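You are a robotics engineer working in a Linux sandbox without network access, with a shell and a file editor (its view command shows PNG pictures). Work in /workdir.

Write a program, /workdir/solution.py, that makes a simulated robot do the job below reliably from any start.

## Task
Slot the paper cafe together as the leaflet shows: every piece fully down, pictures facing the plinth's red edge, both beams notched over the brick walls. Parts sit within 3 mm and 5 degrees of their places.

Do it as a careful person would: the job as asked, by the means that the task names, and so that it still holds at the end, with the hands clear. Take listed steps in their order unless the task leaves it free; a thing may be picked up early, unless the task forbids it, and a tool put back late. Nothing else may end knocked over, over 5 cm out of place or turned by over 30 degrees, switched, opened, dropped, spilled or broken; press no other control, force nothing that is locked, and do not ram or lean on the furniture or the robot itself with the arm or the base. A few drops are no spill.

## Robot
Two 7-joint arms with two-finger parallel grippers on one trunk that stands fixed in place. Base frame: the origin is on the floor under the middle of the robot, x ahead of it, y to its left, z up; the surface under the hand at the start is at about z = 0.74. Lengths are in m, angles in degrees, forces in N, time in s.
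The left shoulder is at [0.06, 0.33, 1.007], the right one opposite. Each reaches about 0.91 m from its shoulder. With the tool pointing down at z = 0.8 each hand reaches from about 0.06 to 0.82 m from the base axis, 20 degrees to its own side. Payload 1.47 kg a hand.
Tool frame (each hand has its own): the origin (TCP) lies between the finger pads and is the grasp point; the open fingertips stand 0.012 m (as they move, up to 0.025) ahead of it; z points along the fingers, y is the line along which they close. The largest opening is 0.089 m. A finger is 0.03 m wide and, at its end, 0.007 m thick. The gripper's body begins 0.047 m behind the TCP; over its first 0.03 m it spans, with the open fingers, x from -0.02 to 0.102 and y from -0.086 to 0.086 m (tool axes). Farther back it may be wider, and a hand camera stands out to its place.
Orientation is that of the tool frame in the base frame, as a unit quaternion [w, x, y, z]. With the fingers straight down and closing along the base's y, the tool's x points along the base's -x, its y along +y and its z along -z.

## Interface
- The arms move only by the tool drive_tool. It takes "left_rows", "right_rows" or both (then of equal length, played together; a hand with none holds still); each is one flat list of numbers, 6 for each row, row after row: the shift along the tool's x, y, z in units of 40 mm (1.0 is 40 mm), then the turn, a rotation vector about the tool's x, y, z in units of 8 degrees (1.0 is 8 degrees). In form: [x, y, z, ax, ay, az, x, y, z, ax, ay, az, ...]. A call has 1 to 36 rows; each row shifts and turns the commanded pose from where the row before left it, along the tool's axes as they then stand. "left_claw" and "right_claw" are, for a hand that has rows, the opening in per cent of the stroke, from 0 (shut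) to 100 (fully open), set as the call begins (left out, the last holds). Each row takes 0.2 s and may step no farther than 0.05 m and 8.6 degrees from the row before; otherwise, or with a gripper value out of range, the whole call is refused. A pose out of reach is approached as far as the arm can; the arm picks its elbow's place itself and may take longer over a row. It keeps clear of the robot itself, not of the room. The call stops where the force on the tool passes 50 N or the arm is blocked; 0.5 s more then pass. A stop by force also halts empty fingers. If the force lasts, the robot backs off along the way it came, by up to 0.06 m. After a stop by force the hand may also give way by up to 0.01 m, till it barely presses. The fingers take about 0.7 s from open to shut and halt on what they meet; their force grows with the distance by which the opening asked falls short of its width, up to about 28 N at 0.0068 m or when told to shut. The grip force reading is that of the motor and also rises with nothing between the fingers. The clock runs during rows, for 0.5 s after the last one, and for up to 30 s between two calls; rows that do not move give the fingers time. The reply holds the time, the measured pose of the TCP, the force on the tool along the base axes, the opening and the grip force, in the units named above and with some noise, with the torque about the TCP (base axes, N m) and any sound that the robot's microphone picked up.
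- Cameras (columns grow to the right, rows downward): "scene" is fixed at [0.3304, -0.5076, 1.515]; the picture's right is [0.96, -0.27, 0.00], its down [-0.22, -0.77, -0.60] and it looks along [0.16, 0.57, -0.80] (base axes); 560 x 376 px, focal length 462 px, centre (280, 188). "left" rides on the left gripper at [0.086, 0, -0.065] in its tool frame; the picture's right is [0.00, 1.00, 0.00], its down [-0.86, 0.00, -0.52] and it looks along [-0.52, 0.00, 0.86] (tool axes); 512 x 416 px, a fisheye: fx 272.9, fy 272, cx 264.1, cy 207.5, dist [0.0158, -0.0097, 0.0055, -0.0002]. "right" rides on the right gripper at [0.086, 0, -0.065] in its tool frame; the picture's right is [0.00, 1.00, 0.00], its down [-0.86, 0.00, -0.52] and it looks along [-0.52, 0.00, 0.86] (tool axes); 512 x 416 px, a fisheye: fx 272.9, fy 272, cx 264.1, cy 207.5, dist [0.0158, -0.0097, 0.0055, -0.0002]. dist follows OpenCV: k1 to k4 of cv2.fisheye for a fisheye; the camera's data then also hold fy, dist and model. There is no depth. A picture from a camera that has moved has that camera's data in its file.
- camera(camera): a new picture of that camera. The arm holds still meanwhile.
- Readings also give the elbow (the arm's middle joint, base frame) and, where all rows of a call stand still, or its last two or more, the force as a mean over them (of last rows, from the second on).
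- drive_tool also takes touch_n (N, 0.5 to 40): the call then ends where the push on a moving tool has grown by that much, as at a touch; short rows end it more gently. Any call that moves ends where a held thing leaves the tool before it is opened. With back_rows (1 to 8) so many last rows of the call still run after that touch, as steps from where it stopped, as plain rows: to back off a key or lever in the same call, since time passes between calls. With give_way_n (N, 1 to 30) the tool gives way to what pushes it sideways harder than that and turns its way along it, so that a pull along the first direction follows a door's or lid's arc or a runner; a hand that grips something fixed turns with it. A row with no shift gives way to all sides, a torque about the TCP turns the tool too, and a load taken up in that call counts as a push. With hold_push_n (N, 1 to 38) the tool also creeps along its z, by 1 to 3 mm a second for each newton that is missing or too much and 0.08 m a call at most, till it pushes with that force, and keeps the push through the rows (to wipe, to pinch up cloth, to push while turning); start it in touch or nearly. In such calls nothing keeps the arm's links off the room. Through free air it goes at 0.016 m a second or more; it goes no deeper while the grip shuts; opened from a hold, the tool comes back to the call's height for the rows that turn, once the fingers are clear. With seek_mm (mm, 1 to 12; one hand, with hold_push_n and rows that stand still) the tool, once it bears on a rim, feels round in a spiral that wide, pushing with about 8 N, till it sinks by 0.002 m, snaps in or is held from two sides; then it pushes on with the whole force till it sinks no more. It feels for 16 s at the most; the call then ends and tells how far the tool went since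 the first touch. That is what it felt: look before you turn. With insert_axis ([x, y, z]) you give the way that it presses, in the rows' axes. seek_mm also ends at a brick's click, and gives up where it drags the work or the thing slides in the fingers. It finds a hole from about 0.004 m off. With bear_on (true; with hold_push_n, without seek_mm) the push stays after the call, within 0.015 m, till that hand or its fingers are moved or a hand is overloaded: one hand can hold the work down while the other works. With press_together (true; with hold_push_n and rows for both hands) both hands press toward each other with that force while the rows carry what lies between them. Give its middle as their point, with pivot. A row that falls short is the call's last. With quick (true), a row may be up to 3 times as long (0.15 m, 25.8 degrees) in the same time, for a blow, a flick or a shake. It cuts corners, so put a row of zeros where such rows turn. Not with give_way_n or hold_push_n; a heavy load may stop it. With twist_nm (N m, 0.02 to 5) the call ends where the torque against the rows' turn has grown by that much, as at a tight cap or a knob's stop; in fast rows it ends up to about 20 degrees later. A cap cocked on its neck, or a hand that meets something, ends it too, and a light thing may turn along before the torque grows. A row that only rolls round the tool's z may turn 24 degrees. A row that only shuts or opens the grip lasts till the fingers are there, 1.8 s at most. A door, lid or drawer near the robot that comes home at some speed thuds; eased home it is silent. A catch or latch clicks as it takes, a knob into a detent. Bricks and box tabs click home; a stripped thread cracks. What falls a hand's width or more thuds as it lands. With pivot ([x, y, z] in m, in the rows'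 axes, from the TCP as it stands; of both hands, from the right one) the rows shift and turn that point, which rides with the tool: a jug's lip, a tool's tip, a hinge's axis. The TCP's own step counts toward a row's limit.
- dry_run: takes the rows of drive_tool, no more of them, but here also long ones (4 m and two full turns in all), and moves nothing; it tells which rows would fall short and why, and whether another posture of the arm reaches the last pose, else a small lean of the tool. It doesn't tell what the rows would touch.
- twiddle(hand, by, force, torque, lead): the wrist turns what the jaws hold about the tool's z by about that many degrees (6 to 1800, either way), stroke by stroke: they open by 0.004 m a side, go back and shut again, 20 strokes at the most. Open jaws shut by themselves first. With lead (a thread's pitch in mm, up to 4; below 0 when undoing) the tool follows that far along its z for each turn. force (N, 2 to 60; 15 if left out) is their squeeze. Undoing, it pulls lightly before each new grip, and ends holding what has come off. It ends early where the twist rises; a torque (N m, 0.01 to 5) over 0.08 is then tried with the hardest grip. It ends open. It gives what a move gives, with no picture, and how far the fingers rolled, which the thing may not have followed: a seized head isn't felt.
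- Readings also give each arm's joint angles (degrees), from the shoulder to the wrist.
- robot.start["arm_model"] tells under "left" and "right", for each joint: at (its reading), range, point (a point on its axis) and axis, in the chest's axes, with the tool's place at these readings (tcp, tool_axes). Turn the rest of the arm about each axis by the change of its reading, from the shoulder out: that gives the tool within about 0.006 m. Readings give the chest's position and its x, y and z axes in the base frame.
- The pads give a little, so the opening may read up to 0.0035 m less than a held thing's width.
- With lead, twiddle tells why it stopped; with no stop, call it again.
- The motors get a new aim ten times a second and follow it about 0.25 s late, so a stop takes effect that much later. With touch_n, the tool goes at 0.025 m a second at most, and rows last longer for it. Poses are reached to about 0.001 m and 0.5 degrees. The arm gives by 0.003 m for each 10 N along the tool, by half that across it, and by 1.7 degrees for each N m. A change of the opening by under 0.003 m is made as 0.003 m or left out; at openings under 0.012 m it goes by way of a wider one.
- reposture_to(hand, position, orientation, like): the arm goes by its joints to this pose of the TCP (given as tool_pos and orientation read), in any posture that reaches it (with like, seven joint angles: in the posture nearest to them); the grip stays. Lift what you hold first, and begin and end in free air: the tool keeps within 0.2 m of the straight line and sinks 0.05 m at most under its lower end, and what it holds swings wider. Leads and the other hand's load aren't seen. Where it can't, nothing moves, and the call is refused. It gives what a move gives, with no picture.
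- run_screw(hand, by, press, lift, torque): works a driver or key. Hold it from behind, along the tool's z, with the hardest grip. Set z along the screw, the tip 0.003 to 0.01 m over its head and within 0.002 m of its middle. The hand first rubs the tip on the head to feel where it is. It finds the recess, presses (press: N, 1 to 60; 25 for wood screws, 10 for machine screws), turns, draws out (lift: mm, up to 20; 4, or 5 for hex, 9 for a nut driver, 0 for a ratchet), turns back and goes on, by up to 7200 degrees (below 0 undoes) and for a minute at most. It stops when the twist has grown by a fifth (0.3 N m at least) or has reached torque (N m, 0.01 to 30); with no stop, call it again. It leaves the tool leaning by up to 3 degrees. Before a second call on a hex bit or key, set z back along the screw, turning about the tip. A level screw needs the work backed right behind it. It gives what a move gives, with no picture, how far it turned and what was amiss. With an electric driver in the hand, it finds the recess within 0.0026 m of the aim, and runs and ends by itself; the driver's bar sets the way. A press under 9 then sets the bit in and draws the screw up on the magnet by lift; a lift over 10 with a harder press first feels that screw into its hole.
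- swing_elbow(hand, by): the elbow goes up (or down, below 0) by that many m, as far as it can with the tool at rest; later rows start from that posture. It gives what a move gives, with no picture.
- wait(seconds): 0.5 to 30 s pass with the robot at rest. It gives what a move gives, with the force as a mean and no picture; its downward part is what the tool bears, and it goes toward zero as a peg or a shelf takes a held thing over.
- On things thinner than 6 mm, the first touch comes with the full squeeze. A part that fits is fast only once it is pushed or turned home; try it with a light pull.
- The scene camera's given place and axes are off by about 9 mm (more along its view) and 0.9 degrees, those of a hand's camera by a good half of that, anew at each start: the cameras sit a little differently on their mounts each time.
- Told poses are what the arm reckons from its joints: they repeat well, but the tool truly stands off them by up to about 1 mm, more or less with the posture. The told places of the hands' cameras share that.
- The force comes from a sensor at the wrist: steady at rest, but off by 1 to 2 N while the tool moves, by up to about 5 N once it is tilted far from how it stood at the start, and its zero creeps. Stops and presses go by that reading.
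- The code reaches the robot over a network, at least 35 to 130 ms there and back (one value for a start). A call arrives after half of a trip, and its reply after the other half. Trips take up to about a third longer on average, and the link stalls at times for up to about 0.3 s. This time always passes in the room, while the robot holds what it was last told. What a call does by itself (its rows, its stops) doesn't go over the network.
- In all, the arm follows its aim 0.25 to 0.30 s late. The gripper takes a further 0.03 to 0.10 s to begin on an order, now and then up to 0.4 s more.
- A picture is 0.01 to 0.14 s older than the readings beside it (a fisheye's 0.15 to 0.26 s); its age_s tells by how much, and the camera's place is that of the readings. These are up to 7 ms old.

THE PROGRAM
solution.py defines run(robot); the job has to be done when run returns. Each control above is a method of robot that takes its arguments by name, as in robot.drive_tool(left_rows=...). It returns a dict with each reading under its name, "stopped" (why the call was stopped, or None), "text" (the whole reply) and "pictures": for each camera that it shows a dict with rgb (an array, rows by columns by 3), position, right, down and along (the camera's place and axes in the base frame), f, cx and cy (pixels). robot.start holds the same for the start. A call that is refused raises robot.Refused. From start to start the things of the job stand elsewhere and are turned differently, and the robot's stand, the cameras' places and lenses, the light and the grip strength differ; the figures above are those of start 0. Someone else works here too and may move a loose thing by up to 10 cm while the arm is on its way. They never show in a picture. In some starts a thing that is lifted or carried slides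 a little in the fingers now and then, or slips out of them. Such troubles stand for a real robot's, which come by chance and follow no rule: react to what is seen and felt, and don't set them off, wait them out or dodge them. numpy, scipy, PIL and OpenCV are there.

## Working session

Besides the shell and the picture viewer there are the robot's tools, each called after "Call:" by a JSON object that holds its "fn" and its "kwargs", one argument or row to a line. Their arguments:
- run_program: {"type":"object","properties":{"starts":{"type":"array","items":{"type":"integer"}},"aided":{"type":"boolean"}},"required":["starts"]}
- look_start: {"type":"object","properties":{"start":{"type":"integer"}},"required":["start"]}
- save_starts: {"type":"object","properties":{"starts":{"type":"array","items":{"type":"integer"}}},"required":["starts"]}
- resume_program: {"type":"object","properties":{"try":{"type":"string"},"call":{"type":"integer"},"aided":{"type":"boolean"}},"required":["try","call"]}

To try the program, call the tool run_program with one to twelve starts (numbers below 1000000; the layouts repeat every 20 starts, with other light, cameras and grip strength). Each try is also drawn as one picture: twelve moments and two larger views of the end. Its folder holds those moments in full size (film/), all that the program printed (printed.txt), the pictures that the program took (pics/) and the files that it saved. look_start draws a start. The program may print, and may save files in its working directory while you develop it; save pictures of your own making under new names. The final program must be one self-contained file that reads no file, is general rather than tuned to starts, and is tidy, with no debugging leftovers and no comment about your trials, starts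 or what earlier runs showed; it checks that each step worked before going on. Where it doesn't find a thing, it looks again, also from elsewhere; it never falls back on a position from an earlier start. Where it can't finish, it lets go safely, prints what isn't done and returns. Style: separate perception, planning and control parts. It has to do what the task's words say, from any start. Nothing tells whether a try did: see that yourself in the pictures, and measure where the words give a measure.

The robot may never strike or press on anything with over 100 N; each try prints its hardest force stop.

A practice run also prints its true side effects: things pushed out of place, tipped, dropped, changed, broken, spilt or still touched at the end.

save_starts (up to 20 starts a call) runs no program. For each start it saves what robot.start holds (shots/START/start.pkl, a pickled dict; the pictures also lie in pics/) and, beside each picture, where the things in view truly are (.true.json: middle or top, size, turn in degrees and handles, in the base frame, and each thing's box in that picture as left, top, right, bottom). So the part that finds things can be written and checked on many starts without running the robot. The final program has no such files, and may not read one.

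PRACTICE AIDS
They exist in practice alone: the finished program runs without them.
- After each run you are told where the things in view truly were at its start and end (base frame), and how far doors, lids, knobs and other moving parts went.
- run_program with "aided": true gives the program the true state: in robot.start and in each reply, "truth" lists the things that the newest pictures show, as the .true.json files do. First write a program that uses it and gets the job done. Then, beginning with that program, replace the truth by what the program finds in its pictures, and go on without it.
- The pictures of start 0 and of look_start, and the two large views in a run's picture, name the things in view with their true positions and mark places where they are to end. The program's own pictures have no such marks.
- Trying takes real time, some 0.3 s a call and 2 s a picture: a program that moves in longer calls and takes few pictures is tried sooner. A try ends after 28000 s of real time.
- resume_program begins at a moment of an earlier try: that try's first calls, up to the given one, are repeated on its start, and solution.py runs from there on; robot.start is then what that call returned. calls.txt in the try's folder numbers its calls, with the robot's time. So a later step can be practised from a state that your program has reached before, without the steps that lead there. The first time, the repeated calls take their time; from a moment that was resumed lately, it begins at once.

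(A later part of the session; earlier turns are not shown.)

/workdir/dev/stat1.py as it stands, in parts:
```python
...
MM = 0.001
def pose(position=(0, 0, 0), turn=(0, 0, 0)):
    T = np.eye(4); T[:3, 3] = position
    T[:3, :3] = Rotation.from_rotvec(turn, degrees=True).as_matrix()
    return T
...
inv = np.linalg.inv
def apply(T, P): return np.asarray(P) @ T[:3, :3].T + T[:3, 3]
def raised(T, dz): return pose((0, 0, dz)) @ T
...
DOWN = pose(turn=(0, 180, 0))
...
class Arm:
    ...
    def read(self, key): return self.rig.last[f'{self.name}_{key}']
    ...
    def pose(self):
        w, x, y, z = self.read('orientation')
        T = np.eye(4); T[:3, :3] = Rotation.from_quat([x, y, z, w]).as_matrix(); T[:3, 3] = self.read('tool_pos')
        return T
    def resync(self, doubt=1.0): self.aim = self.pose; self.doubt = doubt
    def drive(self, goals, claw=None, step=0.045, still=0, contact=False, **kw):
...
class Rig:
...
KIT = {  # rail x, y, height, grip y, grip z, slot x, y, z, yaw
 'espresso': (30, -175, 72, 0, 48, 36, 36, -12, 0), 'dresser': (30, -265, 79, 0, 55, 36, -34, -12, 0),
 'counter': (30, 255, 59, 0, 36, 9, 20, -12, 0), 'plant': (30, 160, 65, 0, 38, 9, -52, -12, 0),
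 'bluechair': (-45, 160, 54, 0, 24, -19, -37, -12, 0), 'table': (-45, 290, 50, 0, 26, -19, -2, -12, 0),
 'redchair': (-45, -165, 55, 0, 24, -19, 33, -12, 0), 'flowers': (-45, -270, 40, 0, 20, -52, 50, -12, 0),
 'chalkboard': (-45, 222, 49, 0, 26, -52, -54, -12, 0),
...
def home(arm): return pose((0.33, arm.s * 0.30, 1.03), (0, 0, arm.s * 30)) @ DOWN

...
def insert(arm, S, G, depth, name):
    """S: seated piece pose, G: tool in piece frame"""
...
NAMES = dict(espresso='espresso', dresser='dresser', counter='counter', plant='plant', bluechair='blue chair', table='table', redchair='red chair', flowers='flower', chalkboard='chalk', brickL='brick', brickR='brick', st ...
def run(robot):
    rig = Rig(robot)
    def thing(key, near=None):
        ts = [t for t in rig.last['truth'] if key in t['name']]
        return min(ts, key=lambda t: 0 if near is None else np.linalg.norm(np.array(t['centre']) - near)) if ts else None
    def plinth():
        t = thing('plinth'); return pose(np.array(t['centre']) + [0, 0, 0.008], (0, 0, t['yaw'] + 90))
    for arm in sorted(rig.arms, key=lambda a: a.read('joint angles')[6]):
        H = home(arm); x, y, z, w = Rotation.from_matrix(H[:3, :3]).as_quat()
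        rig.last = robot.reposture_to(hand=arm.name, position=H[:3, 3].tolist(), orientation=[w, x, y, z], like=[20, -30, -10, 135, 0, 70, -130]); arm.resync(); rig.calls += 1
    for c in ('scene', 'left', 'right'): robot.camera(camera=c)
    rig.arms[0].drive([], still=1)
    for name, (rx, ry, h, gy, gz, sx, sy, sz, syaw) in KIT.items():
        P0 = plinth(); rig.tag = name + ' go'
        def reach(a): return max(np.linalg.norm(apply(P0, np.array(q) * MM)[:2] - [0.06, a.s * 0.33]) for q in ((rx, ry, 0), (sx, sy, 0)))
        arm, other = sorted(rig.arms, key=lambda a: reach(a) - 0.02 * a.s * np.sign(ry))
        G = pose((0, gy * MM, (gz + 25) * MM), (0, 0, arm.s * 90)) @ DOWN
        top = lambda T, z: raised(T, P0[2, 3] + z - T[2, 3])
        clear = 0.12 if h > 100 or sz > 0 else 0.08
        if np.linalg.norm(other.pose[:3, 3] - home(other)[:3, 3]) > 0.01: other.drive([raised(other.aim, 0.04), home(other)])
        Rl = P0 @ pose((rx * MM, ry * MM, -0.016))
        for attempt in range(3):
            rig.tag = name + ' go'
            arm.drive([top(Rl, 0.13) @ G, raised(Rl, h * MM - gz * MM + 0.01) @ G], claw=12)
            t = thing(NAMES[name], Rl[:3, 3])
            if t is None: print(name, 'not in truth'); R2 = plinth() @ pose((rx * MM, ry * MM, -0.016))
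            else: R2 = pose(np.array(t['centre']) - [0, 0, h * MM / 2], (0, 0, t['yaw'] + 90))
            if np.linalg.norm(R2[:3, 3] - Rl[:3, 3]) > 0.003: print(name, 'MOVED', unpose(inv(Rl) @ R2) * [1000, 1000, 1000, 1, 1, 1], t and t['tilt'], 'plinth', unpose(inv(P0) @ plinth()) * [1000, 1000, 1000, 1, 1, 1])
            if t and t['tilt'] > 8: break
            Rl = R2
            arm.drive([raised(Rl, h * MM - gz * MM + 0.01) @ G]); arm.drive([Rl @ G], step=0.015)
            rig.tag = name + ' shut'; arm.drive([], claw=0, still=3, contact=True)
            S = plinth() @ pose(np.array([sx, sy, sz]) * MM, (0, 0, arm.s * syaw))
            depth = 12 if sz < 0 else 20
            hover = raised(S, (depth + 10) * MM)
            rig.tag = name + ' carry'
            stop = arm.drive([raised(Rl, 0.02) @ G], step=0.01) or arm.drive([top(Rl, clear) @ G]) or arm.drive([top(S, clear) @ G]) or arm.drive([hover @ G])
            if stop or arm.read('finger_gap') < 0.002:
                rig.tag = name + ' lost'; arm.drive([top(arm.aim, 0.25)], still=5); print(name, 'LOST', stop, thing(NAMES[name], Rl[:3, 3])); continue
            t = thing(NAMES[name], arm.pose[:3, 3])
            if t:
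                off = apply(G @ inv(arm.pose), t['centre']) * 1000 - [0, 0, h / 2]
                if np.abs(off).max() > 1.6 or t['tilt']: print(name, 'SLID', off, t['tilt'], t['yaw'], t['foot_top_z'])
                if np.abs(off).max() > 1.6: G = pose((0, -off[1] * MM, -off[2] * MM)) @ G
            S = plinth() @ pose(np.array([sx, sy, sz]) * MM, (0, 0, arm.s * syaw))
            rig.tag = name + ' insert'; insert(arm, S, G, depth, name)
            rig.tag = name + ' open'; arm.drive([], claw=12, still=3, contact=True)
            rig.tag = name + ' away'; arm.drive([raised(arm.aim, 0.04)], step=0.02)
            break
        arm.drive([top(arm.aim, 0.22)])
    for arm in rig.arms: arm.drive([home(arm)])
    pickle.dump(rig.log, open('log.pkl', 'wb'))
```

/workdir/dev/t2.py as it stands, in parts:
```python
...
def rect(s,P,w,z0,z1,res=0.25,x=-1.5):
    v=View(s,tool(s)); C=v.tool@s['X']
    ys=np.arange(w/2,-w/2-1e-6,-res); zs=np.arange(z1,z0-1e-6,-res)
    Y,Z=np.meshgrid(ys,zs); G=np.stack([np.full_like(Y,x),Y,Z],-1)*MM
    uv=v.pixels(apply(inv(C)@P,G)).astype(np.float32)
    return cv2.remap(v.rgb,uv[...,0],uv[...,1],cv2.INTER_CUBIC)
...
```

View /workdir/runs/010_start3/film.png

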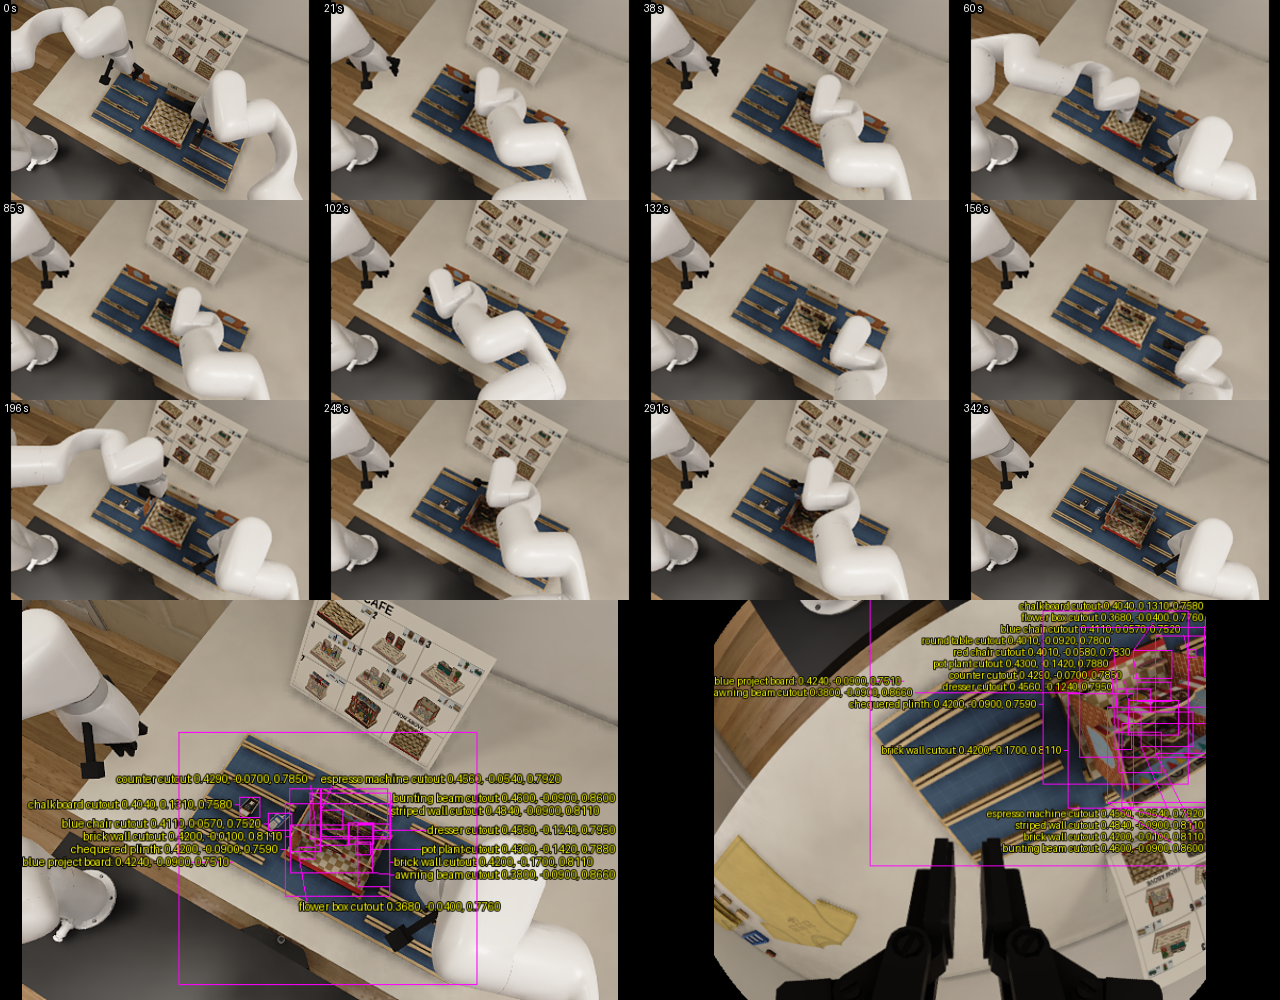

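```bash
cd /workdir; python - <<'E'
src=open('dev/stat1.py').read()
head=src[:src.index('def run(robot):')]
body='''
def run(robot):
    rig = Rig(robot)
    def thing(key, near=None):
        ts = [t for t in rig.last['truth'] if key in t['name']]
        return min(ts, key=lambda t: 0 if near is None else np.linalg.norm(np.array(t['centre']) - near)) if ts else None
    def plinth():
        t = thing('plinth'); return pose(np.array(t['centre']) + [0, 0, 0.008], (0, 0, t['yaw'] + 90))
    for arm in sorted(rig.arms, key=lambda a: a.read('joint angles')[6]):
        H = home(arm); x, y, z, w = Rotation.from_matrix(H[:3, :3]).as_quat()
        rig.last = robot.reposture_to(hand=arm.name, position=H[:3, 3].tolist(), orientation=[w, x, y, z], like=[20, -30, -10, 135, 0, 70, -130]); arm.resync(); rig.calls += 1
    for c in ('scene', 'left', 'right'): robot.camera(camera=c)
    rig.arms[0].drive([], still=1)
    P0 = plinth()
    top = lambda T, z: raised(T, P0[2, 3] + z - T[2, 3])
    for name in ('dresser', 'espresso', 'plant', 'counter', 'brickL', 'brickR', 'striped'):
        rx, ry, h, gy, gz, sx, sy, sz, syaw = KIT[name]; gz = max(14, h - 60)
        arm, other = rig.arms if ry > 0 else rig.arms[::-1]
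        G = pose((0, gy * MM, (gz + 25) * MM), (0, 0, arm.s * 90)) @ DOWN
        Rl = P0 @ pose((rx * MM, ry * MM, -0.016))
        if np.linalg.norm(other.pose[:3, 3] - home(other)[:3, 3]) > 0.01: other.drive([home(other)])
        arm.drive([top(Rl, 0.13) @ G], claw=12)
        for cycle in range(6):
            t = thing(NAMES[name], Rl[:3, 3])
            if t is None or t['tilt'] > 6: break
            Rl = pose(np.array(t['centre']) - [0, 0, h * MM / 2], (0, 0, t['yaw'] + 90))
            rig.tag = name + ' go'
            arm.drive([raised(Rl, h * MM - gz * MM + 0.01) @ G]); arm.drive([Rl @ G], step=0.02)
            rig.tag = name + ' shut'; arm.drive([], claw=0, still=3, contact=True)
            rig.tag = name + ' carry'; offs = []; lost = False
            over = top(P0 @ pose((0.03, 0, 0)), 0.12 if h > 100 else 0.085)
            for T, step in ((raised(Rl, 0.02), 0.01), (top(Rl, 0.085), 0.045), (over, 0.045), (top(Rl, 0.085), 0.045), (raised(Rl, 0.045), 0.045)):
                arm.drive([T @ G], step=step)
                t = thing(NAMES[name], arm.pose[:3, 3])
                off = apply(G @ inv(arm.pose), t['centre']) * 1000 - [0, 0, h / 2]; offs.append(round(off[2]))
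                if arm.read('finger_gap') < 0.002: lost = True; break
            print(name, 'overlap', h - gz, offs, 'y', round(off[1]), 'tilt', t['tilt'], 'LOST' if lost else '', 't', rig.last['t'])
            if lost: arm.drive([top(arm.aim, 0.2)], claw=12); continue
            G2 = pose((0, 0, -off[2] * MM)) @ G
            rig.tag = name + ' back'
            for dx in (0, 1, -1, 2, -2):
                arm.drive([Rl @ pose((dx * MM, 0, 0.014)) @ G2])
                arm.drive([Rl @ pose((dx * MM, 0, 0)) @ G2], step=0.003, touch_n=3, contact=True)
                if (inv(Rl) @ arm.pose @ inv(G2))[2, 3] < 0.004: break
            arm.drive([], claw=12, still=3, contact=True)
        arm.drive([raised(arm.aim, 0.07)]); arm.drive([top(arm.aim, 0.2)])
    for arm in rig.arms: arm.drive([home(arm)])
    pickle.dump(rig.log, open('log.pkl', 'wb'))
'''
open('dev/stat2.py','w').write(head+body)
E
cp dev/stat2.py solution.py; python - <<'E'
import json
for s in range(20):
    d=json.load(open(f'/workdir/shots/{s}/pics/000_scene.true.json'))
    print(s,[t['centre'][:2] for t in d['things'] if 'plinth' in t['name']],end='; ')
import pickle
S=pickle.load(open('/workdir/shots/0/start.pkl','rb'))
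for h in ('left','right'):
    print(); print(S['arm_model'][h])
E
```

```text
0 [[0.42, 0.06]]; 1 [[0.57, -0.09]]; 2 [[0.42, 0.01]]; 3 [[0.42, -0.09]]; 4 [[0.52, 0.06]]; 5 [[0.52, -0.09]]; 6 [[0.52, -0.04]]; 7 [[0.57, -0.04]]; 8 [[0.57, 0.06]]; 9 [[0.47, -0.04]]; 10 [[0.42, 0.01]]; 11 [[0.47, -0.09]]; 12 [[0.57, -0.09]]; 13 [[0.47, -0.04]]; 14 [[0.52, -0.04]]; 15 [[0.52, 0.01]]; 16 [[0.47, 0.06]]; 17 [[0.42, -0.04]]; 18 [[0.52, 0.06]]; 19 [[0.57, -0.14]]; 
{'at': [-63.78, -41.95, 37.78, 124.96, 24.17, 90.38, 146.34], 'range': [[-175.0, 175.0], [-116.0, 118.0], [-175.0, 175.0], [-3.0, 181.0], [-175.0, 175.0], [-95.0, 178.0], [-175.0, 175.0]], 'point': [[0.06, 0.33, 0.0], [0.06, 0.33, 0.0], [-0.0266, 0.1543, 0.2179], [0.0159, 0.1678, 0.2456], [0.3183, 0.3308, 0.3187], [0.3183, 0.3308, 0.3187], [0.3816, 0.3729, 0.2217]], 'axis': [[0.0, 0.0, -1.0], [-0.8971, 0.4419, 0.0], [0.2954, 0.5997, -0.7437], [-0.5077, 0.758, 0.4095], [-0.8325, -0.5539, -0.0069], [-0.554, 0.8326, 0.0001], [-0.0002, -0.0003, 1.0]], 'slides': [False, False, False, False, False, False, False], 'tcp': [0.3816, 0.373, 0.0719], 'tool_axes': [[-1.0, 0.0004, -0.0002], [0.0004, 1.0, 0.0003], [0.0002, 0.0003, -1.0]]}

{'at': [26.18, 5.38, 11.66, 90.46, -1.09, 84.24, -142.11], 'range': [[-175.0, 175.0], [-116.0, 118.0], [-175.0, 175.0], [-3.0, 181.0], [-175.0, 175.0], [-95.0, 178.0], [-175.0, 175.0]], 'point': [[0.06, -0.33, 0.0], [0.06, -0.33, 0.0], [0.0847, -0.3179, 0.2917], [0.1259, -0.2858, 0.2869], [0.4018, -0.0728, 0.3298], [0.4018, -0.0728, 0.3298], [0.4618, -0.0261, 0.2328]], 'axis': [[0.0, 0.0, 1.0], [-0.4412, 0.8974, 0.0], [0.0842, 0.0414, 0.9956], [-0.6127, 0.7901, 0.019], [0.7851, 0.6113, -0.0999], [-0.6143, 0.7891, 0.0], [0.0003, 0.0003, -1.0]], 'slides': [False, False, False, False, False, False,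 False], 'tcp': [0.4619, -0.0261, 0.083], 'tool_axes': [[-1.0, -0.0002, -0.0003], [-0.0002, 1.0, 0.0003], [0.0003, 0.0003, -1.0]]}
```

Call:
{"fn": "run_program", "kwargs": {
  "starts": [2,3,23],
  "aided": true
}}

```text
start 2: the program ran to its end; ended at 679 s after 493 calls; force stops 0; side effects: none; picture: runs/011_start2/film.png
truly, at the start (base frame, m): espresso machine cutout middle [0.45, -0.165, 0.787], turned -90.0 degrees; dresser cutout middle [0.45, -0.255, 0.79], turned -90.0 degrees; counter cutout middle [0.45, 0.265, 0.781], turned -90.0 degrees; pot plant cutout middle [0.45, 0.17, 0.783], turned -90.0 degrees; red chair cutout middle [0.375, -0.155, 0.778], turned -90.0 degrees; round table cutout middle [0.375, 0.3, 0.776], turned -90.0 degrees; blue chair cutout middle [0.375, 0.17, 0.778], turned -90.0 degrees; flower box cutout middle [0.375, -0.26, 0.771], turned -90.0 degrees; chalkboard cutout middle [0.375, 0.232, 0.775], turned -90.0 degrees; striped wall cutout middle [0.547, 0.01, 0.807], turned -90.0 degrees; brick wall cutout middle [0.54, 0.232, 0.807], turned -90.0 degrees; brick wall cutout middle [0.54, -0.212, 0.807], turned -90.0 degrees; bunting beam cutout middle [0.31, 0.232, 0.764], turned -90.0 degrees; awning beam cutout middle [0.31, -0.212, 0.77], turned -90.0 degrees; chequered plinth middle [0.42, 0.01, 0.759], turned -90.0 degrees; blue project board middle [0.425, 0.01, 0.751], turned -90.0 degrees
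truly, at the end (base frame, m): espresso machine cutout middle [0.493, -0.165, 0.758], turned -89.0 degrees; dresser cutout middle [0.455, -0.254, 0.79], turned -89.0 degrees; counter cutout middle [0.482, 0.265, 0.758], turned -90.0 degrees; pot plant cutout middle [0.45, 0.197, 0.765], turned -89.0 degrees; red chair cutout middle [0.379, -0.156, 0.778], turned -89.0 degrees; round table cutout middle [0.374, 0.299, 0.776], turned -89.0 degrees; blue chair cutout middle [0.375, 0.169, 0.778], turned -89.0 degrees; flower box cutout middle [0.38, -0.261, 0.771], turned -89.0 degrees; chalkboard cutout middle [0.375, 0.231, 0.775], turned -89.0 degrees; striped wall cutout middle [0.55, 0.01, 0.807], turned -89.0 degrees; brick wall cutout middle [0.542, 0.233, 0.807], turned -89.0 degrees; brick wall cutout middle [0.547, -0.207, 0.807], turned -89.0 degrees; bunting beam cutout middle [0.31, 0.231, 0.764], turned -89.0 degrees; awning beam cutout middle [0.314, -0.213, 0.77], turned -89.0 degrees; chequered plinth middle [0.422, 0.01, 0.759], turned -89.0 degrees; blue project board middle [0.427, 0.01, 0.751], turned -89.0 degrees
dresser overlap 60 [1, 2, 1, 1, 1] y 0 tilt 0  t 20.3
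dresser overlap 60 [0, 0, 1, 1, 1] y 0 tilt 0  t 35.6
dresser overlap 60 [1, 1, 1, 0, 1] y 0 tilt 0  t 52.6
dresser overlap 60 [0, 1, 0, 0, 0] y 1 tilt 0  t 68.4
dresser overlap 60 [1, 1, 1, 1, 1] y 0 tilt 0  t 85.5
dresser overlap 60 [1, 0, 1, 0, 0] y 0 tilt 0  t 101.0
espresso overlap 58 [-18, -18, -18, -18, -18] y 0 tilt 0  t 125.6
espresso overlap 58 [0, 0, -1, 0, 0] y -1 tilt 0  t 141.3
espresso overlap 58 [-61] y 0 tilt 99 LOST t 159.4
plant overlap 51 [1, 1, 0, 1, 1] y 0 tilt 0  t 178.5
plant overlap 51 [0, 1, 0, 0, 1] y 0 tilt 0  t 193.2
plant overlap 51 [0, 0, 0, 0, 0] y 0 tilt 0  t 208.4
plant overlap 51 [0, 1, 1, 1, 0] y 0 tilt 0  t 224.5
plant overlap 51 [1, 1, 1, 1, 1] y 0 tilt 0  t 239.8
  !! 178 254.7 stopped in row 4 (left hand): the held thing left the tool; the commanded pose is now the measured one [451.5 169.8 891.4]
plant overlap 51 [0, 0, 0, -120] y 28 tilt 82 LOST t 254.7
counter overlap 45 [-1, 0, -7, -7, -7] y -1 tilt 1  t 272.4
counter overlap 45 [-53] y 1 tilt 102 LOST t 290.3
brickL overlap 60 [0, 0, 0, 0, -1] y 0 tilt 0  t 308.2
brickL overlap 60 [-1, -1, -1, -2, -1] y -1 tilt 0  t 326.8
brickL overlap 60 [0, 0, 0, 0, 0] y -1 tilt 0  t 346.7
brickL overlap 60 [0, 0, 0, -4, -4] y -1 tilt 0  t 364.4
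brickL overlap 60 [1, 1, 0, 0, 0] y 1 tilt 0  t 380.4
brickL overlap 60 [0, 0, -1, 0, 0] y 0 tilt 0  t 406.3
brickR overlap 60 [-1, 0, -1, -4, -5] y 0 tilt 0  t 433.5
brickR overlap 60 [-12, -12, -12, -11, -12] y 1 tilt 0  t 458.9
brickR overlap 60 [0, 0, 0, 0, 1] y 0 tilt 0  t 476.1
brickR overlap 60 [-15, -15, -14, -15, -15] y 1 tilt 0  t 500.6
brickR overlap 60 [-20, -19, -20, -20, -20] y 1 tilt 0  t 524.4
brickR overlap 60 [0, -1, 0, -1, -1] y -1 tilt 0  t 540.1
striped overlap 60 [1, 1, 0, 1, 0] y -2 tilt 0  t 558.4
striped overlap 60 [0, 0, -1, -1, 0] y 1 tilt 0  t 577.2
striped overlap 60 [0, -1, 0, -1, -1] y -1 tilt 0  t 593.9
striped overlap 60 [-1, 0, 0, -1, -1] y 1 tilt 0  t 617.1
striped overlap 60 [-1, 0, 0, 0, -1] y 1 tilt 0  t 633.3
striped overlap 60 [-1, -1, -1, 0, -1] y 0 tilt 0  t 659.0

start 3: the program ran to its end; ended at 526 s after 402 calls; force stops 0; side effects: none; picture: runs/011_start3/film.png
truly, at the start (base frame, m): espresso machine cutout middle [0.45, -0.265, 0.787], turned -90.0 degrees; dresser cutout middle [0.45, -0.355, 0.79], turned -90.0 degrees; counter cutout middle [0.45, 0.165, 0.781], turned -90.0 degrees; pot plant cutout middle [0.45, 0.07, 0.783], turned -90.0 degrees; red chair cutout middle [0.375, -0.255, 0.778], turned -90.0 degrees; round table cutout middle [0.375, 0.2, 0.776], turned -90.0 degrees; blue chair cutout middle [0.375, 0.07, 0.778], turned -90.0 degrees; flower box cutout middle [0.375, -0.36, 0.771], turned -90.0 degrees; chalkboard cutout middle [0.375, 0.132, 0.775], turned -90.0 degrees; striped wall cutout middle [0.547, -0.09, 0.807], turned -90.0 degrees; brick wall cutout middle [0.54, 0.132, 0.807], turned -90.0 degrees; brick wall cutout middle [0.54, -0.312, 0.807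], turned -90.0 degrees; bunting beam cutout middle [0.31, 0.132, 0.764], turned -90.0 degrees; awning beam cutout middle [0.31, -0.312, 0.77], turned -90.0 degrees; chequered plinth middle [0.42, -0.09, 0.759], turned -90.0 degrees; blue project board middle [0.425, -0.09, 0.751], turned -90.0 degrees
truly, at the end (base frame, m): espresso machine cutout middle [0.451, -0.265, 0.787], turned -90.0 degrees; dresser cutout middle [0.451, -0.206, 0.792], turned -90.0 degrees; counter cutout middle [0.482, -0.07, 0.768], turned -90.0 degrees; pot plant cutout middle [0.45, 0.069, 0.783], turned -90.0 degrees; red chair cutout middle [0.376, -0.255, 0.778], turned -90.0 degrees; round table cutout middle [0.375, 0.2, 0.776], turned -90.0 degrees; blue chair cutout middle [0.375, 0.07, 0.778], turned -90.0 degrees; flower box cutout middle [0.376, -0.36, 0.771], turned -90.0 degrees; chalkboard cutout middle [0.375, 0.132, 0.775], turned -90.0 degrees; striped wall cutout middle [0.548, -0.091, 0.807], turned -90.0 degrees; brick wall cutout middle [0.571, 0.1, 0.757], turned -90.0 degrees; brick wall cutout middle [0.599, -0.293, 0.753], turned -90.0 degrees; bunting beam cutout middle [0.31, 0.132, 0.764], turned -90.0 degrees; awning beam cutout middle [0.311, -0.312, 0.77], turned -90.0 degrees; chequered plinth middle [0.42, -0.09, 0.759], turned -90.0 degrees; blue project board middle [0.425, -0.09, 0.751], turned -90.0 degrees
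dresser overlap 60 [0, 1, 1, 1, 0] y 0 tilt 0  t 21.0
dresser overlap 60 [1, 1, 0, 1, 1] y 0 tilt 0  t 37.5
dresser overlap 60 [0, 0, 1, 1, 0] y 0 tilt 1  t 53.3
  !! 44 68.4 stopped in row 6 (right hand): the held thing left the tool; the commanded pose is now the measured one [ 450.8 -346.3  895.9]
dresser overlap 60 [1, 1, 1, -99] y 140 tilt 7 LOST t 68.4
espresso overlap 58 [0, 0, 0, 1, 0] y -1 tilt 0  t 86.3
espresso overlap 58 [0, 0, 0, 0, 1] y 0 tilt 0  t 102.2
espresso overlap 58 [1, 1, 1, 1, 0] y 0 tilt 0  t 116.9
espresso overlap 58 [0, 1, 0, 1, 1] y 0 tilt 0  t 131.7
espresso overlap 58 [0, 0, 0, 0, 0] y 1 tilt 0  t 148.0
espresso overlap 58 [0, 1, 0, 0, 1] y 1 tilt 0  t 163.2
plant overlap 51 [1, 0, 0, 1, 1] y -1 tilt 0  t 183.4
plant overlap 51 [0, 0, 0, 0, 1] y 0 tilt 0  t 196.9
plant overlap 51 [1, 1, 1, 1, 0] y 0 tilt 0  t 210.6
plant overlap 51 [0, 0, 0, 0, 0] y 0 tilt 0  t 223.8
plant overlap 51 [0, 0, 1, 0, 1] y -1 tilt 0  t 238.0
plant overlap 51 [1, 0, 1, 1, 1] y 1 tilt 0  t 251.7
counter overlap 45 [1, 0, 1, 0, 1] y 1 tilt 0  t 270.7
  !! 205 283.2 stopped in row 4 (left hand): the held thing left the tool; the commanded pose is now the measured one [449.   45.7 891.1]
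counter overlap 45 [0, 0, 0, -114] y -115 tilt 90 LOST t 283.2
brickL overlap 60 [0, 0, -1, 0, 0] y 1 tilt 1  t 298.6
brickL overlap 60 [1, 0, 0, -6, -7] y -1 tilt 0  t 312.8
  !! 246 334.2 stopped in row 6 (left hand): the held thing left the tool; the commanded pose is now the measured one [539.3 133.2 928.9]
brickL overlap 60 [0, 0, -1, -151] y -33 tilt 106 LOST t 334.2
brickR overlap 60 [-1, -1, -1, 0, 0] y 0 tilt 0  t 353.4
brickR overlap 60 [1, 0, 0, 0, 1] y 0 tilt 0  t 368.0
brickR overlap 60 [-1, -1, 0, 0, 0] y 0 tilt 0  t 390.5
  !! 307 411.5 stopped in row 6 (right hand): the held thing left the tool; the commanded pose is now the measured one [ 541.1 -312.   929.5]
brickR overlap 60 [-11, -11, -15, -156] y 19 tilt 102 LOST t 411.5
striped overlap 60 [0, 0, 0, -1, 0] y 0 tilt 0  t 425.7
striped overlap 60 [0, 0, -1, 0, 0] y 1 tilt 0  t 438.8
striped overlap 60 [1, 0, 0, 0, 1] y 0 tilt 0  t 454.4
striped overlap 60 [1, 1, -6, -6, -6] y 0 tilt 0  t 478.0
striped overlap 60 [0, 1, 0, 0, 0] y 0 tilt 0  t 499.7
striped overlap 60 [0, -1, -1, 0, 0] y 1 tilt 0  t 513.3

start 23: the program ran to its end; ended at 591 s after 430 calls; force stops 0; side effects: none; picture: runs/011_start23/film.png
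truly, at the start (base frame, m): espresso machine cutout middle [0.45, -0.265, 0.787], turned -90.0 degrees; dresser cutout middle [0.45, -0.355, 0.79], turned -90.0 degrees; counter cutout middle [0.45, 0.165, 0.781], turned -90.0 degrees; pot plant cutout middle [0.45, 0.07, 0.783], turned -90.0 degrees; red chair cutout middle [0.375, -0.255, 0.778], turned -90.0 degrees; round table cutout middle [0.375, 0.2, 0.776], turned -90.0 degrees; blue chair cutout middle [0.375, 0.07, 0.778], turned -90.0 degrees; flower box cutout middle [0.375, -0.36, 0.771], turned -90.0 degrees; chalkboard cutout middle [0.375, 0.132, 0.775], turned -90.0 degrees; striped wall cutout middle [0.547, -0.09, 0.807], turned -90.0 degrees; brick wall cutout middle [0.54, 0.132, 0.807], turned -90.0 degrees; brick wall cutout middle [0.54, -0.312, 0.807], turned -90.0 degrees; bunting beam cutout middle [0.31, 0.132, 0.764], turned -90.0 degrees; awning beam cutout middle [0.31, -0.312, 0.77], turned -90.0 degrees; chequered plinth middle [0.42, -0.09, 0.759], turned -90.0 degrees; blue project board middle [0.425, -0.09, 0.751], turned -90.0 degrees
truly, at the end (base frame, m): espresso machine cutout middle [0.447, -0.265, 0.787], turned -89.0 degrees; dresser cutout middle [0.447, -0.354, 0.79], turned -89.0 degrees; counter cutout middle [0.475, 0.163, 0.758], turned -89.0 degrees; pot plant cutout middle [0.399, 0.052, 0.759], turned -76.0 degrees; red chair cutout middle [0.373, -0.256, 0.778], turned -89.0 degrees; round table cutout middle [0.368, 0.199, 0.776], turned -89.0 degrees; blue chair cutout middle [0.369, 0.07, 0.778], turned -90.0 degrees; flower box cutout middle [0.374, -0.36, 0.771], turned -89.0 degrees; chalkboard cutout middle [0.369, 0.132, 0.775], turned -89.0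 degrees; striped wall cutout middle [0.481, -0.089, 0.768], turned -89.0 degrees; brick wall cutout middle [0.469, 0.134, 0.763], turned -90.0 degrees; brick wall cutout middle [0.482, -0.31, 0.793], turned -88.0 degrees; bunting beam cutout middle [0.304, 0.131, 0.764], turned -89.0 degrees; awning beam cutout middle [0.308, -0.313, 0.77], turned -89.0 degrees; chequered plinth middle [0.416, -0.09, 0.759], turned -89.0 degrees; blue project board middle [0.421, -0.09, 0.751], turned -89.0 degrees
dresser overlap 60 [0, 1, 0, 0, 0] y 1 tilt 0  t 19.5
dresser overlap 60 [1, 1, 1, 0, 0] y 0 tilt 0  t 35.6
dresser overlap 60 [1, 1, 1, 1, 1] y 1 tilt 0  t 53.6
dresser overlap 60 [1, 0, 1, 0, 0] y 1 tilt 0  t 68.7
dresser overlap 60 [1, 0, 1, 0, 0] y -1 tilt 0  t 86.0
dresser overlap 60 [1, 1, 1, 1, 1] y 1 tilt 0  t 102.3
espresso overlap 58 [0, 1, 0, 1, 0] y 0 tilt 0  t 123.9
espresso overlap 58 [0, 0, 0, 0, 0] y 1 tilt 0  t 140.5
espresso overlap 58 [1, 0, 1, 1, 0] y 1 tilt 0  t 156.0
espresso overlap 58 [1, 0, 0, 0, 1] y -1 tilt 0  t 172.4
espresso overlap 58 [0, 0, 1, 0, 1] y 0 tilt 0  t 189.3
espresso overlap 58 [-1, 0, 0, 0, 0] y 0 tilt 0  t 205.8
plant overlap 51 [1, 1, 1, 1, 0] y -1 tilt 0  t 229.8
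plant overlap 51 [0, 0, 0, 0, 1] y 0 tilt 0  t 243.9
plant overlap 51 [0, 0, 0, -1, 0] y 1 tilt 0  t 261.1
plant overlap 51 [0, 1, 1, 1, 1] y 1 tilt 0  t 275.2
plant overlap 51 [1, 0, 1, 0, 1] y 0 tilt 0  t 299.2
plant overlap 51 [1, 0, 0, 0, 1] y 0 tilt 0  t 314.3
counter overlap 45 [-1, 0, 0, -1, 0] y 0 tilt 0  t 335.5
counter overlap 45 [-12, -12, -11, -12, -11] y 0 tilt 0  t 359.9
counter overlap 45 [-11, -11, -12, -12, -12] y -2 tilt 1  t 376.1
counter overlap 45 [0, 0, 0, 0, 0] y 0 tilt 0  t 391.1
counter overlap 45 [0, 0, 0, 0, 0] y 0 tilt 0  t 407.8
counter overlap 45 [-53] y 0 tilt 102 LOST t 424.6
brickL overlap 60 [-1, -1, -1, -1, -1] y -1 tilt 0  t 440.7
brickL overlap 60 [-76] y 3 tilt 79 LOST t 458.2
brickR overlap 60 [0, 0, 0, 0, 0] y 1 tilt 0  t 477.5
brickR overlap 60 [0, 0, 0, 0, 0] y 1 tilt 0  t 493.1
brickR overlap 60 [0, 0, 0, 0, 0] y -1 tilt 0  t 516.1
brickR overlap 60 [0, 0, 1, 0, 1] y 0 tilt 0  t 535.3
brickR overlap 60 [-45] y 0 tilt 42 LOST t 552.0
striped overlap 60 [1, 0, 0, 1, 0] y 1 tilt 0  t 566.8
striped overlap 60 [-70] y 0 tilt 90 LOST t 584.1
```

```bash
cd /workdir; cat > dev/t6.py <<'E'
import sys,pickle
sys.path.insert(0,'dev')
from stat1 import *
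for f in ('2','3','23'):
    L=pickle.load(open(f'runs/011_start{f}/log.pkl','rb'))
    for i,(tag,hand,r) in enumerate(L):
        if tag.endswith('shut') and r[hand+'_finger_gap']<0.002:
            name=tag.split()[0]
            for tag2,h2,r2 in L[i-4:i+1]:
                p=np.array(r2[h2+'_tool_pos']); t=min([t for t in r2['truth'] if NAMES[name] in t['name']],key=lambda t:np.linalg.norm(t['centre']-p))
                print(f,tag2,t['centre'],t['tilt'],r2[h2+'_finger_gap'])
            print()
for f in ('1','2','3','12'):
    L=pickle.load(open(f'runs/010_start{f}/log.pkl','rb')); out=[]
    for i,(tag,hand,r) in enumerate(L):
        if tag.endswith('open'):
            name=tag.split()[0]; p=np.array(r[hand+'_tool_pos'])
            g=lambda r:min([t for t in r['truth'] if NAMES[name] in t['name']],key=lambda t:np.linalg.norm(t['centre']-p))['tilt']
            out.append(f"{name}:{g(L[i-1][2])},{g(r)},{g(L[i+1][2])},{g(L[-1][2])} F{L[i-1][2][hand+'_force']}")
    print(f,*out,sep='\n  ')
E
python dev/t6.py
```

```text
2 espresso back [0.449, -0.166, 0.798] 0 0.0028
2 espresso back [0.452, -0.166, 0.798] 5 0.0109
2 espresso go [0.49, -0.166, 0.758] 99 0.0109
2 espresso go [0.49, -0.166, 0.758] 99 0.0109
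2 espresso shut [0.49, -0.166, 0.758] 99 0.0

2 counter back [0.448, 0.265, 0.792] 0 0.0028
2 counter back [0.45, 0.265, 0.792] 4 0.0109
2 counter go [0.482, 0.265, 0.759] 102 0.0109
2 counter go [0.482, 0.265, 0.759] 102 0.0109
2 counter shut [0.482, 0.265, 0.759] 102 0.0

23 counter back [0.441, 0.162, 0.792] 0 0.0029
23 counter back [0.444, 0.162, 0.792] 5 0.0108
23 counter go [0.475, 0.162, 0.759] 102 0.0108
23 counter go [0.475, 0.162, 0.759] 102 0.0108
23 counter shut [0.475, 0.162, 0.759] 102 0.0

23 brickL back [0.531, 0.132, 0.818] 0 0.0029
23 brickL back [0.528, 0.132, 0.818] 3 0.0108
23 brickL go [0.484, 0.132, 0.795] 55 0.0108
23 brickL go [0.468, 0.134, 0.763] 79 0.0108
23 brickL shut [0.468, 0.134, 0.763] 79 0.0

23 brickR back [0.536, -0.31, 0.818] 0 0.0029
23 brickR back [0.533, -0.309, 0.818] 3 0.0108
23 brickR go [0.522, -0.309, 0.816] 13 0.0108
23 brickR go [0.481, -0.31, 0.793] 42 0.0108
23 brickR shut [0.481, -0.31, 0.793] 42 0.0

23 striped back [0.541, -0.089, 0.818] 0 0.0029
23 striped back [0.538, -0.088, 0.818] 3 0.0108
23 striped go [0.514, -0.089, 0.812] 28 0.0108
23 striped go [0.481, -0.089, 0.768] 90 0.0108
23 striped shut [0.481, -0.089, 0.768] 90 0.0

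1
  espresso:0,0,0,0 F[-0.9, -0.5, 3.3]
  dresser:0,0,0,0 F[-0.7, -0.7, 3.6]
  counter:0,1,0,0 F[-0.3, 0.0, 0.7]
  plant:0,3,3,3 F[-0.8, 0.7, 2.8]
  table:1,0,0,0 F[0.2, -0.6, 0.6]
  flowers:1,0,0,0 F[-0.2, 0.1, 0.6]
  chalkboard:0,90,90,90 F[0.2, 0.0, 0.3]
  brickL:0,0,0,0 F[-0.4, -0.1, 0.7]
  brickR:1,2,2,2 F[-0.3, 0.2, -0.2]
  striped:0,2,0,0 F[-1.3, -0.4, 2.9]
  bunting:4,4,4,4 F[-0.6, 0.7, 0.3]
  awning:4,4,4,4 F[0.5, 0.6, 0.4]
2
  espresso:0,3,3,3 F[0.5, 0.0, 0.6]
  dresser:0,0,0,3 F[0.5, 0.1, 0.7]
  counter:0,0,0,0 F[0.2, -0.1, 0.6]
  plant:0,1,0,0 F[-1.1, -1.6, 3.2]
  bluechair:0,0,0,0 F[0.0, 0.0, 0.2]
  table:0,0,0,0 F[-0.3, -0.7, 0.7]
  redchair:0,0,0,0 F[-0.7, -0.8, 3.8]
  chalkboard:0,0,0,0 F[-1.2, 1.0, 4.6]
  brickL:0,2,0,0 F[0.1, -0.1, 0.4]
  brickR:0,0,0,0 F[0.6, -0.1, 0.2]
  striped:0,3,3,3 F[0.0, 0.0, 0.5]
  bunting:0,0,0,0 F[-0.9, -0.3, 3.1]
  awning:0,0,0,0 F[-0.7, -0.1, 3.6]
3
  espresso:0,3,3,0 F[-0.2, -0.4, 0.3]
  dresser:0,1,1,0 F[-0.2, 0.1, 0.2]
  counter:0,0,0,0 F[0.1, 0.2, 0.6]
  plant:0,0,0,3 F[-0.3, -0.4, 0.0]
  table:0,0,0,0 F[0.2, -0.2, 0.4]
  redchair:0,0,0,0 F[0.0, 0.1, -0.2]
  flowers:0,0,0,0 F[-0.3, -0.1, 0.7]
  brickL:0,2,3,0 F[-1.2, 0.5, 4.5]
  brickR:0,0,0,0 F[-0.6, -0.3, 0.6]
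  striped:1,1,1,0 F[-0.6, -0.7, 3.0]
  bunting:1,0,0,0 F[-0.9, 0.4, 4.6]
  awning:0,0,0,0 F[-0.6, 0.3, 1.8]
12
  espresso:0,0,0,0 F[0.0, -0.1, 0.9]
  dresser:0,0,0,3 F[-0.8, -0.7, 4.0]
  counter:0,0,0,0 F[-0.2, 0.1, 0.5]
  plant:0,0,0,0 F[-0.7, 0.4, 2.7]
  table:0,0,0,0 F[0.6, 0.1, 3.4]
  redchair:0,0,0,0 F[-0.4, -0.2, 2.9]
  flowers:0,0,0,0 F[-0.8, -1.1, 2.9]
  chalkboard:0,0,0,0 F[-1.5, 1.4, 3.3]
  brickL:0,0,0,0 F[-1.3, 0.3, 3.3]
  brickR:0,2,0,0 F[0.0, -0.7, 3.9]
  striped:0,0,0,3 F[-0.9, -0.6, 2.5]
  bunting:0,0,0,0 F[-0.2, 0.1, 1.6]
  awning:0,0,0,0 F[-1.0, -0.1, 3.1]
```

```bash
cd /workdir; cat > dev/t7.py <<'E'
import sys; sys.path.insert(0,'dev')
from t2 import *
W={'espresso':51,'dresser':53,'counter':80,'plant':31,'bluechair':24,'table':37,'redchair':25,'flowers':39,'chalkboard':31}
cols=[]
for n,w in W.items():
    rx,ry,h=KIT[n][:3]; ims=[]
    for s in [s for s in S if s['tag']==n+'_rail'][:1]:
        ims.append(rect(s,s['plinth']@pose((rx*MM,ry*MM,-0.016)),w+10,-8,85,0.25))
    for s in [s for s in S if s['tag']==n+'_show'][1:2]:
        ims.append(rect(s,s['piece'],w+10,-8,85,0.25))
    cols.append(np.vstack(ims))
cv2.imwrite('view/comp.png',np.clip(np.hstack(cols)[...,::-1]*1.5,0,255).astype(np.uint8))
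E
python dev/t7.py
```

```text
(no output)
```

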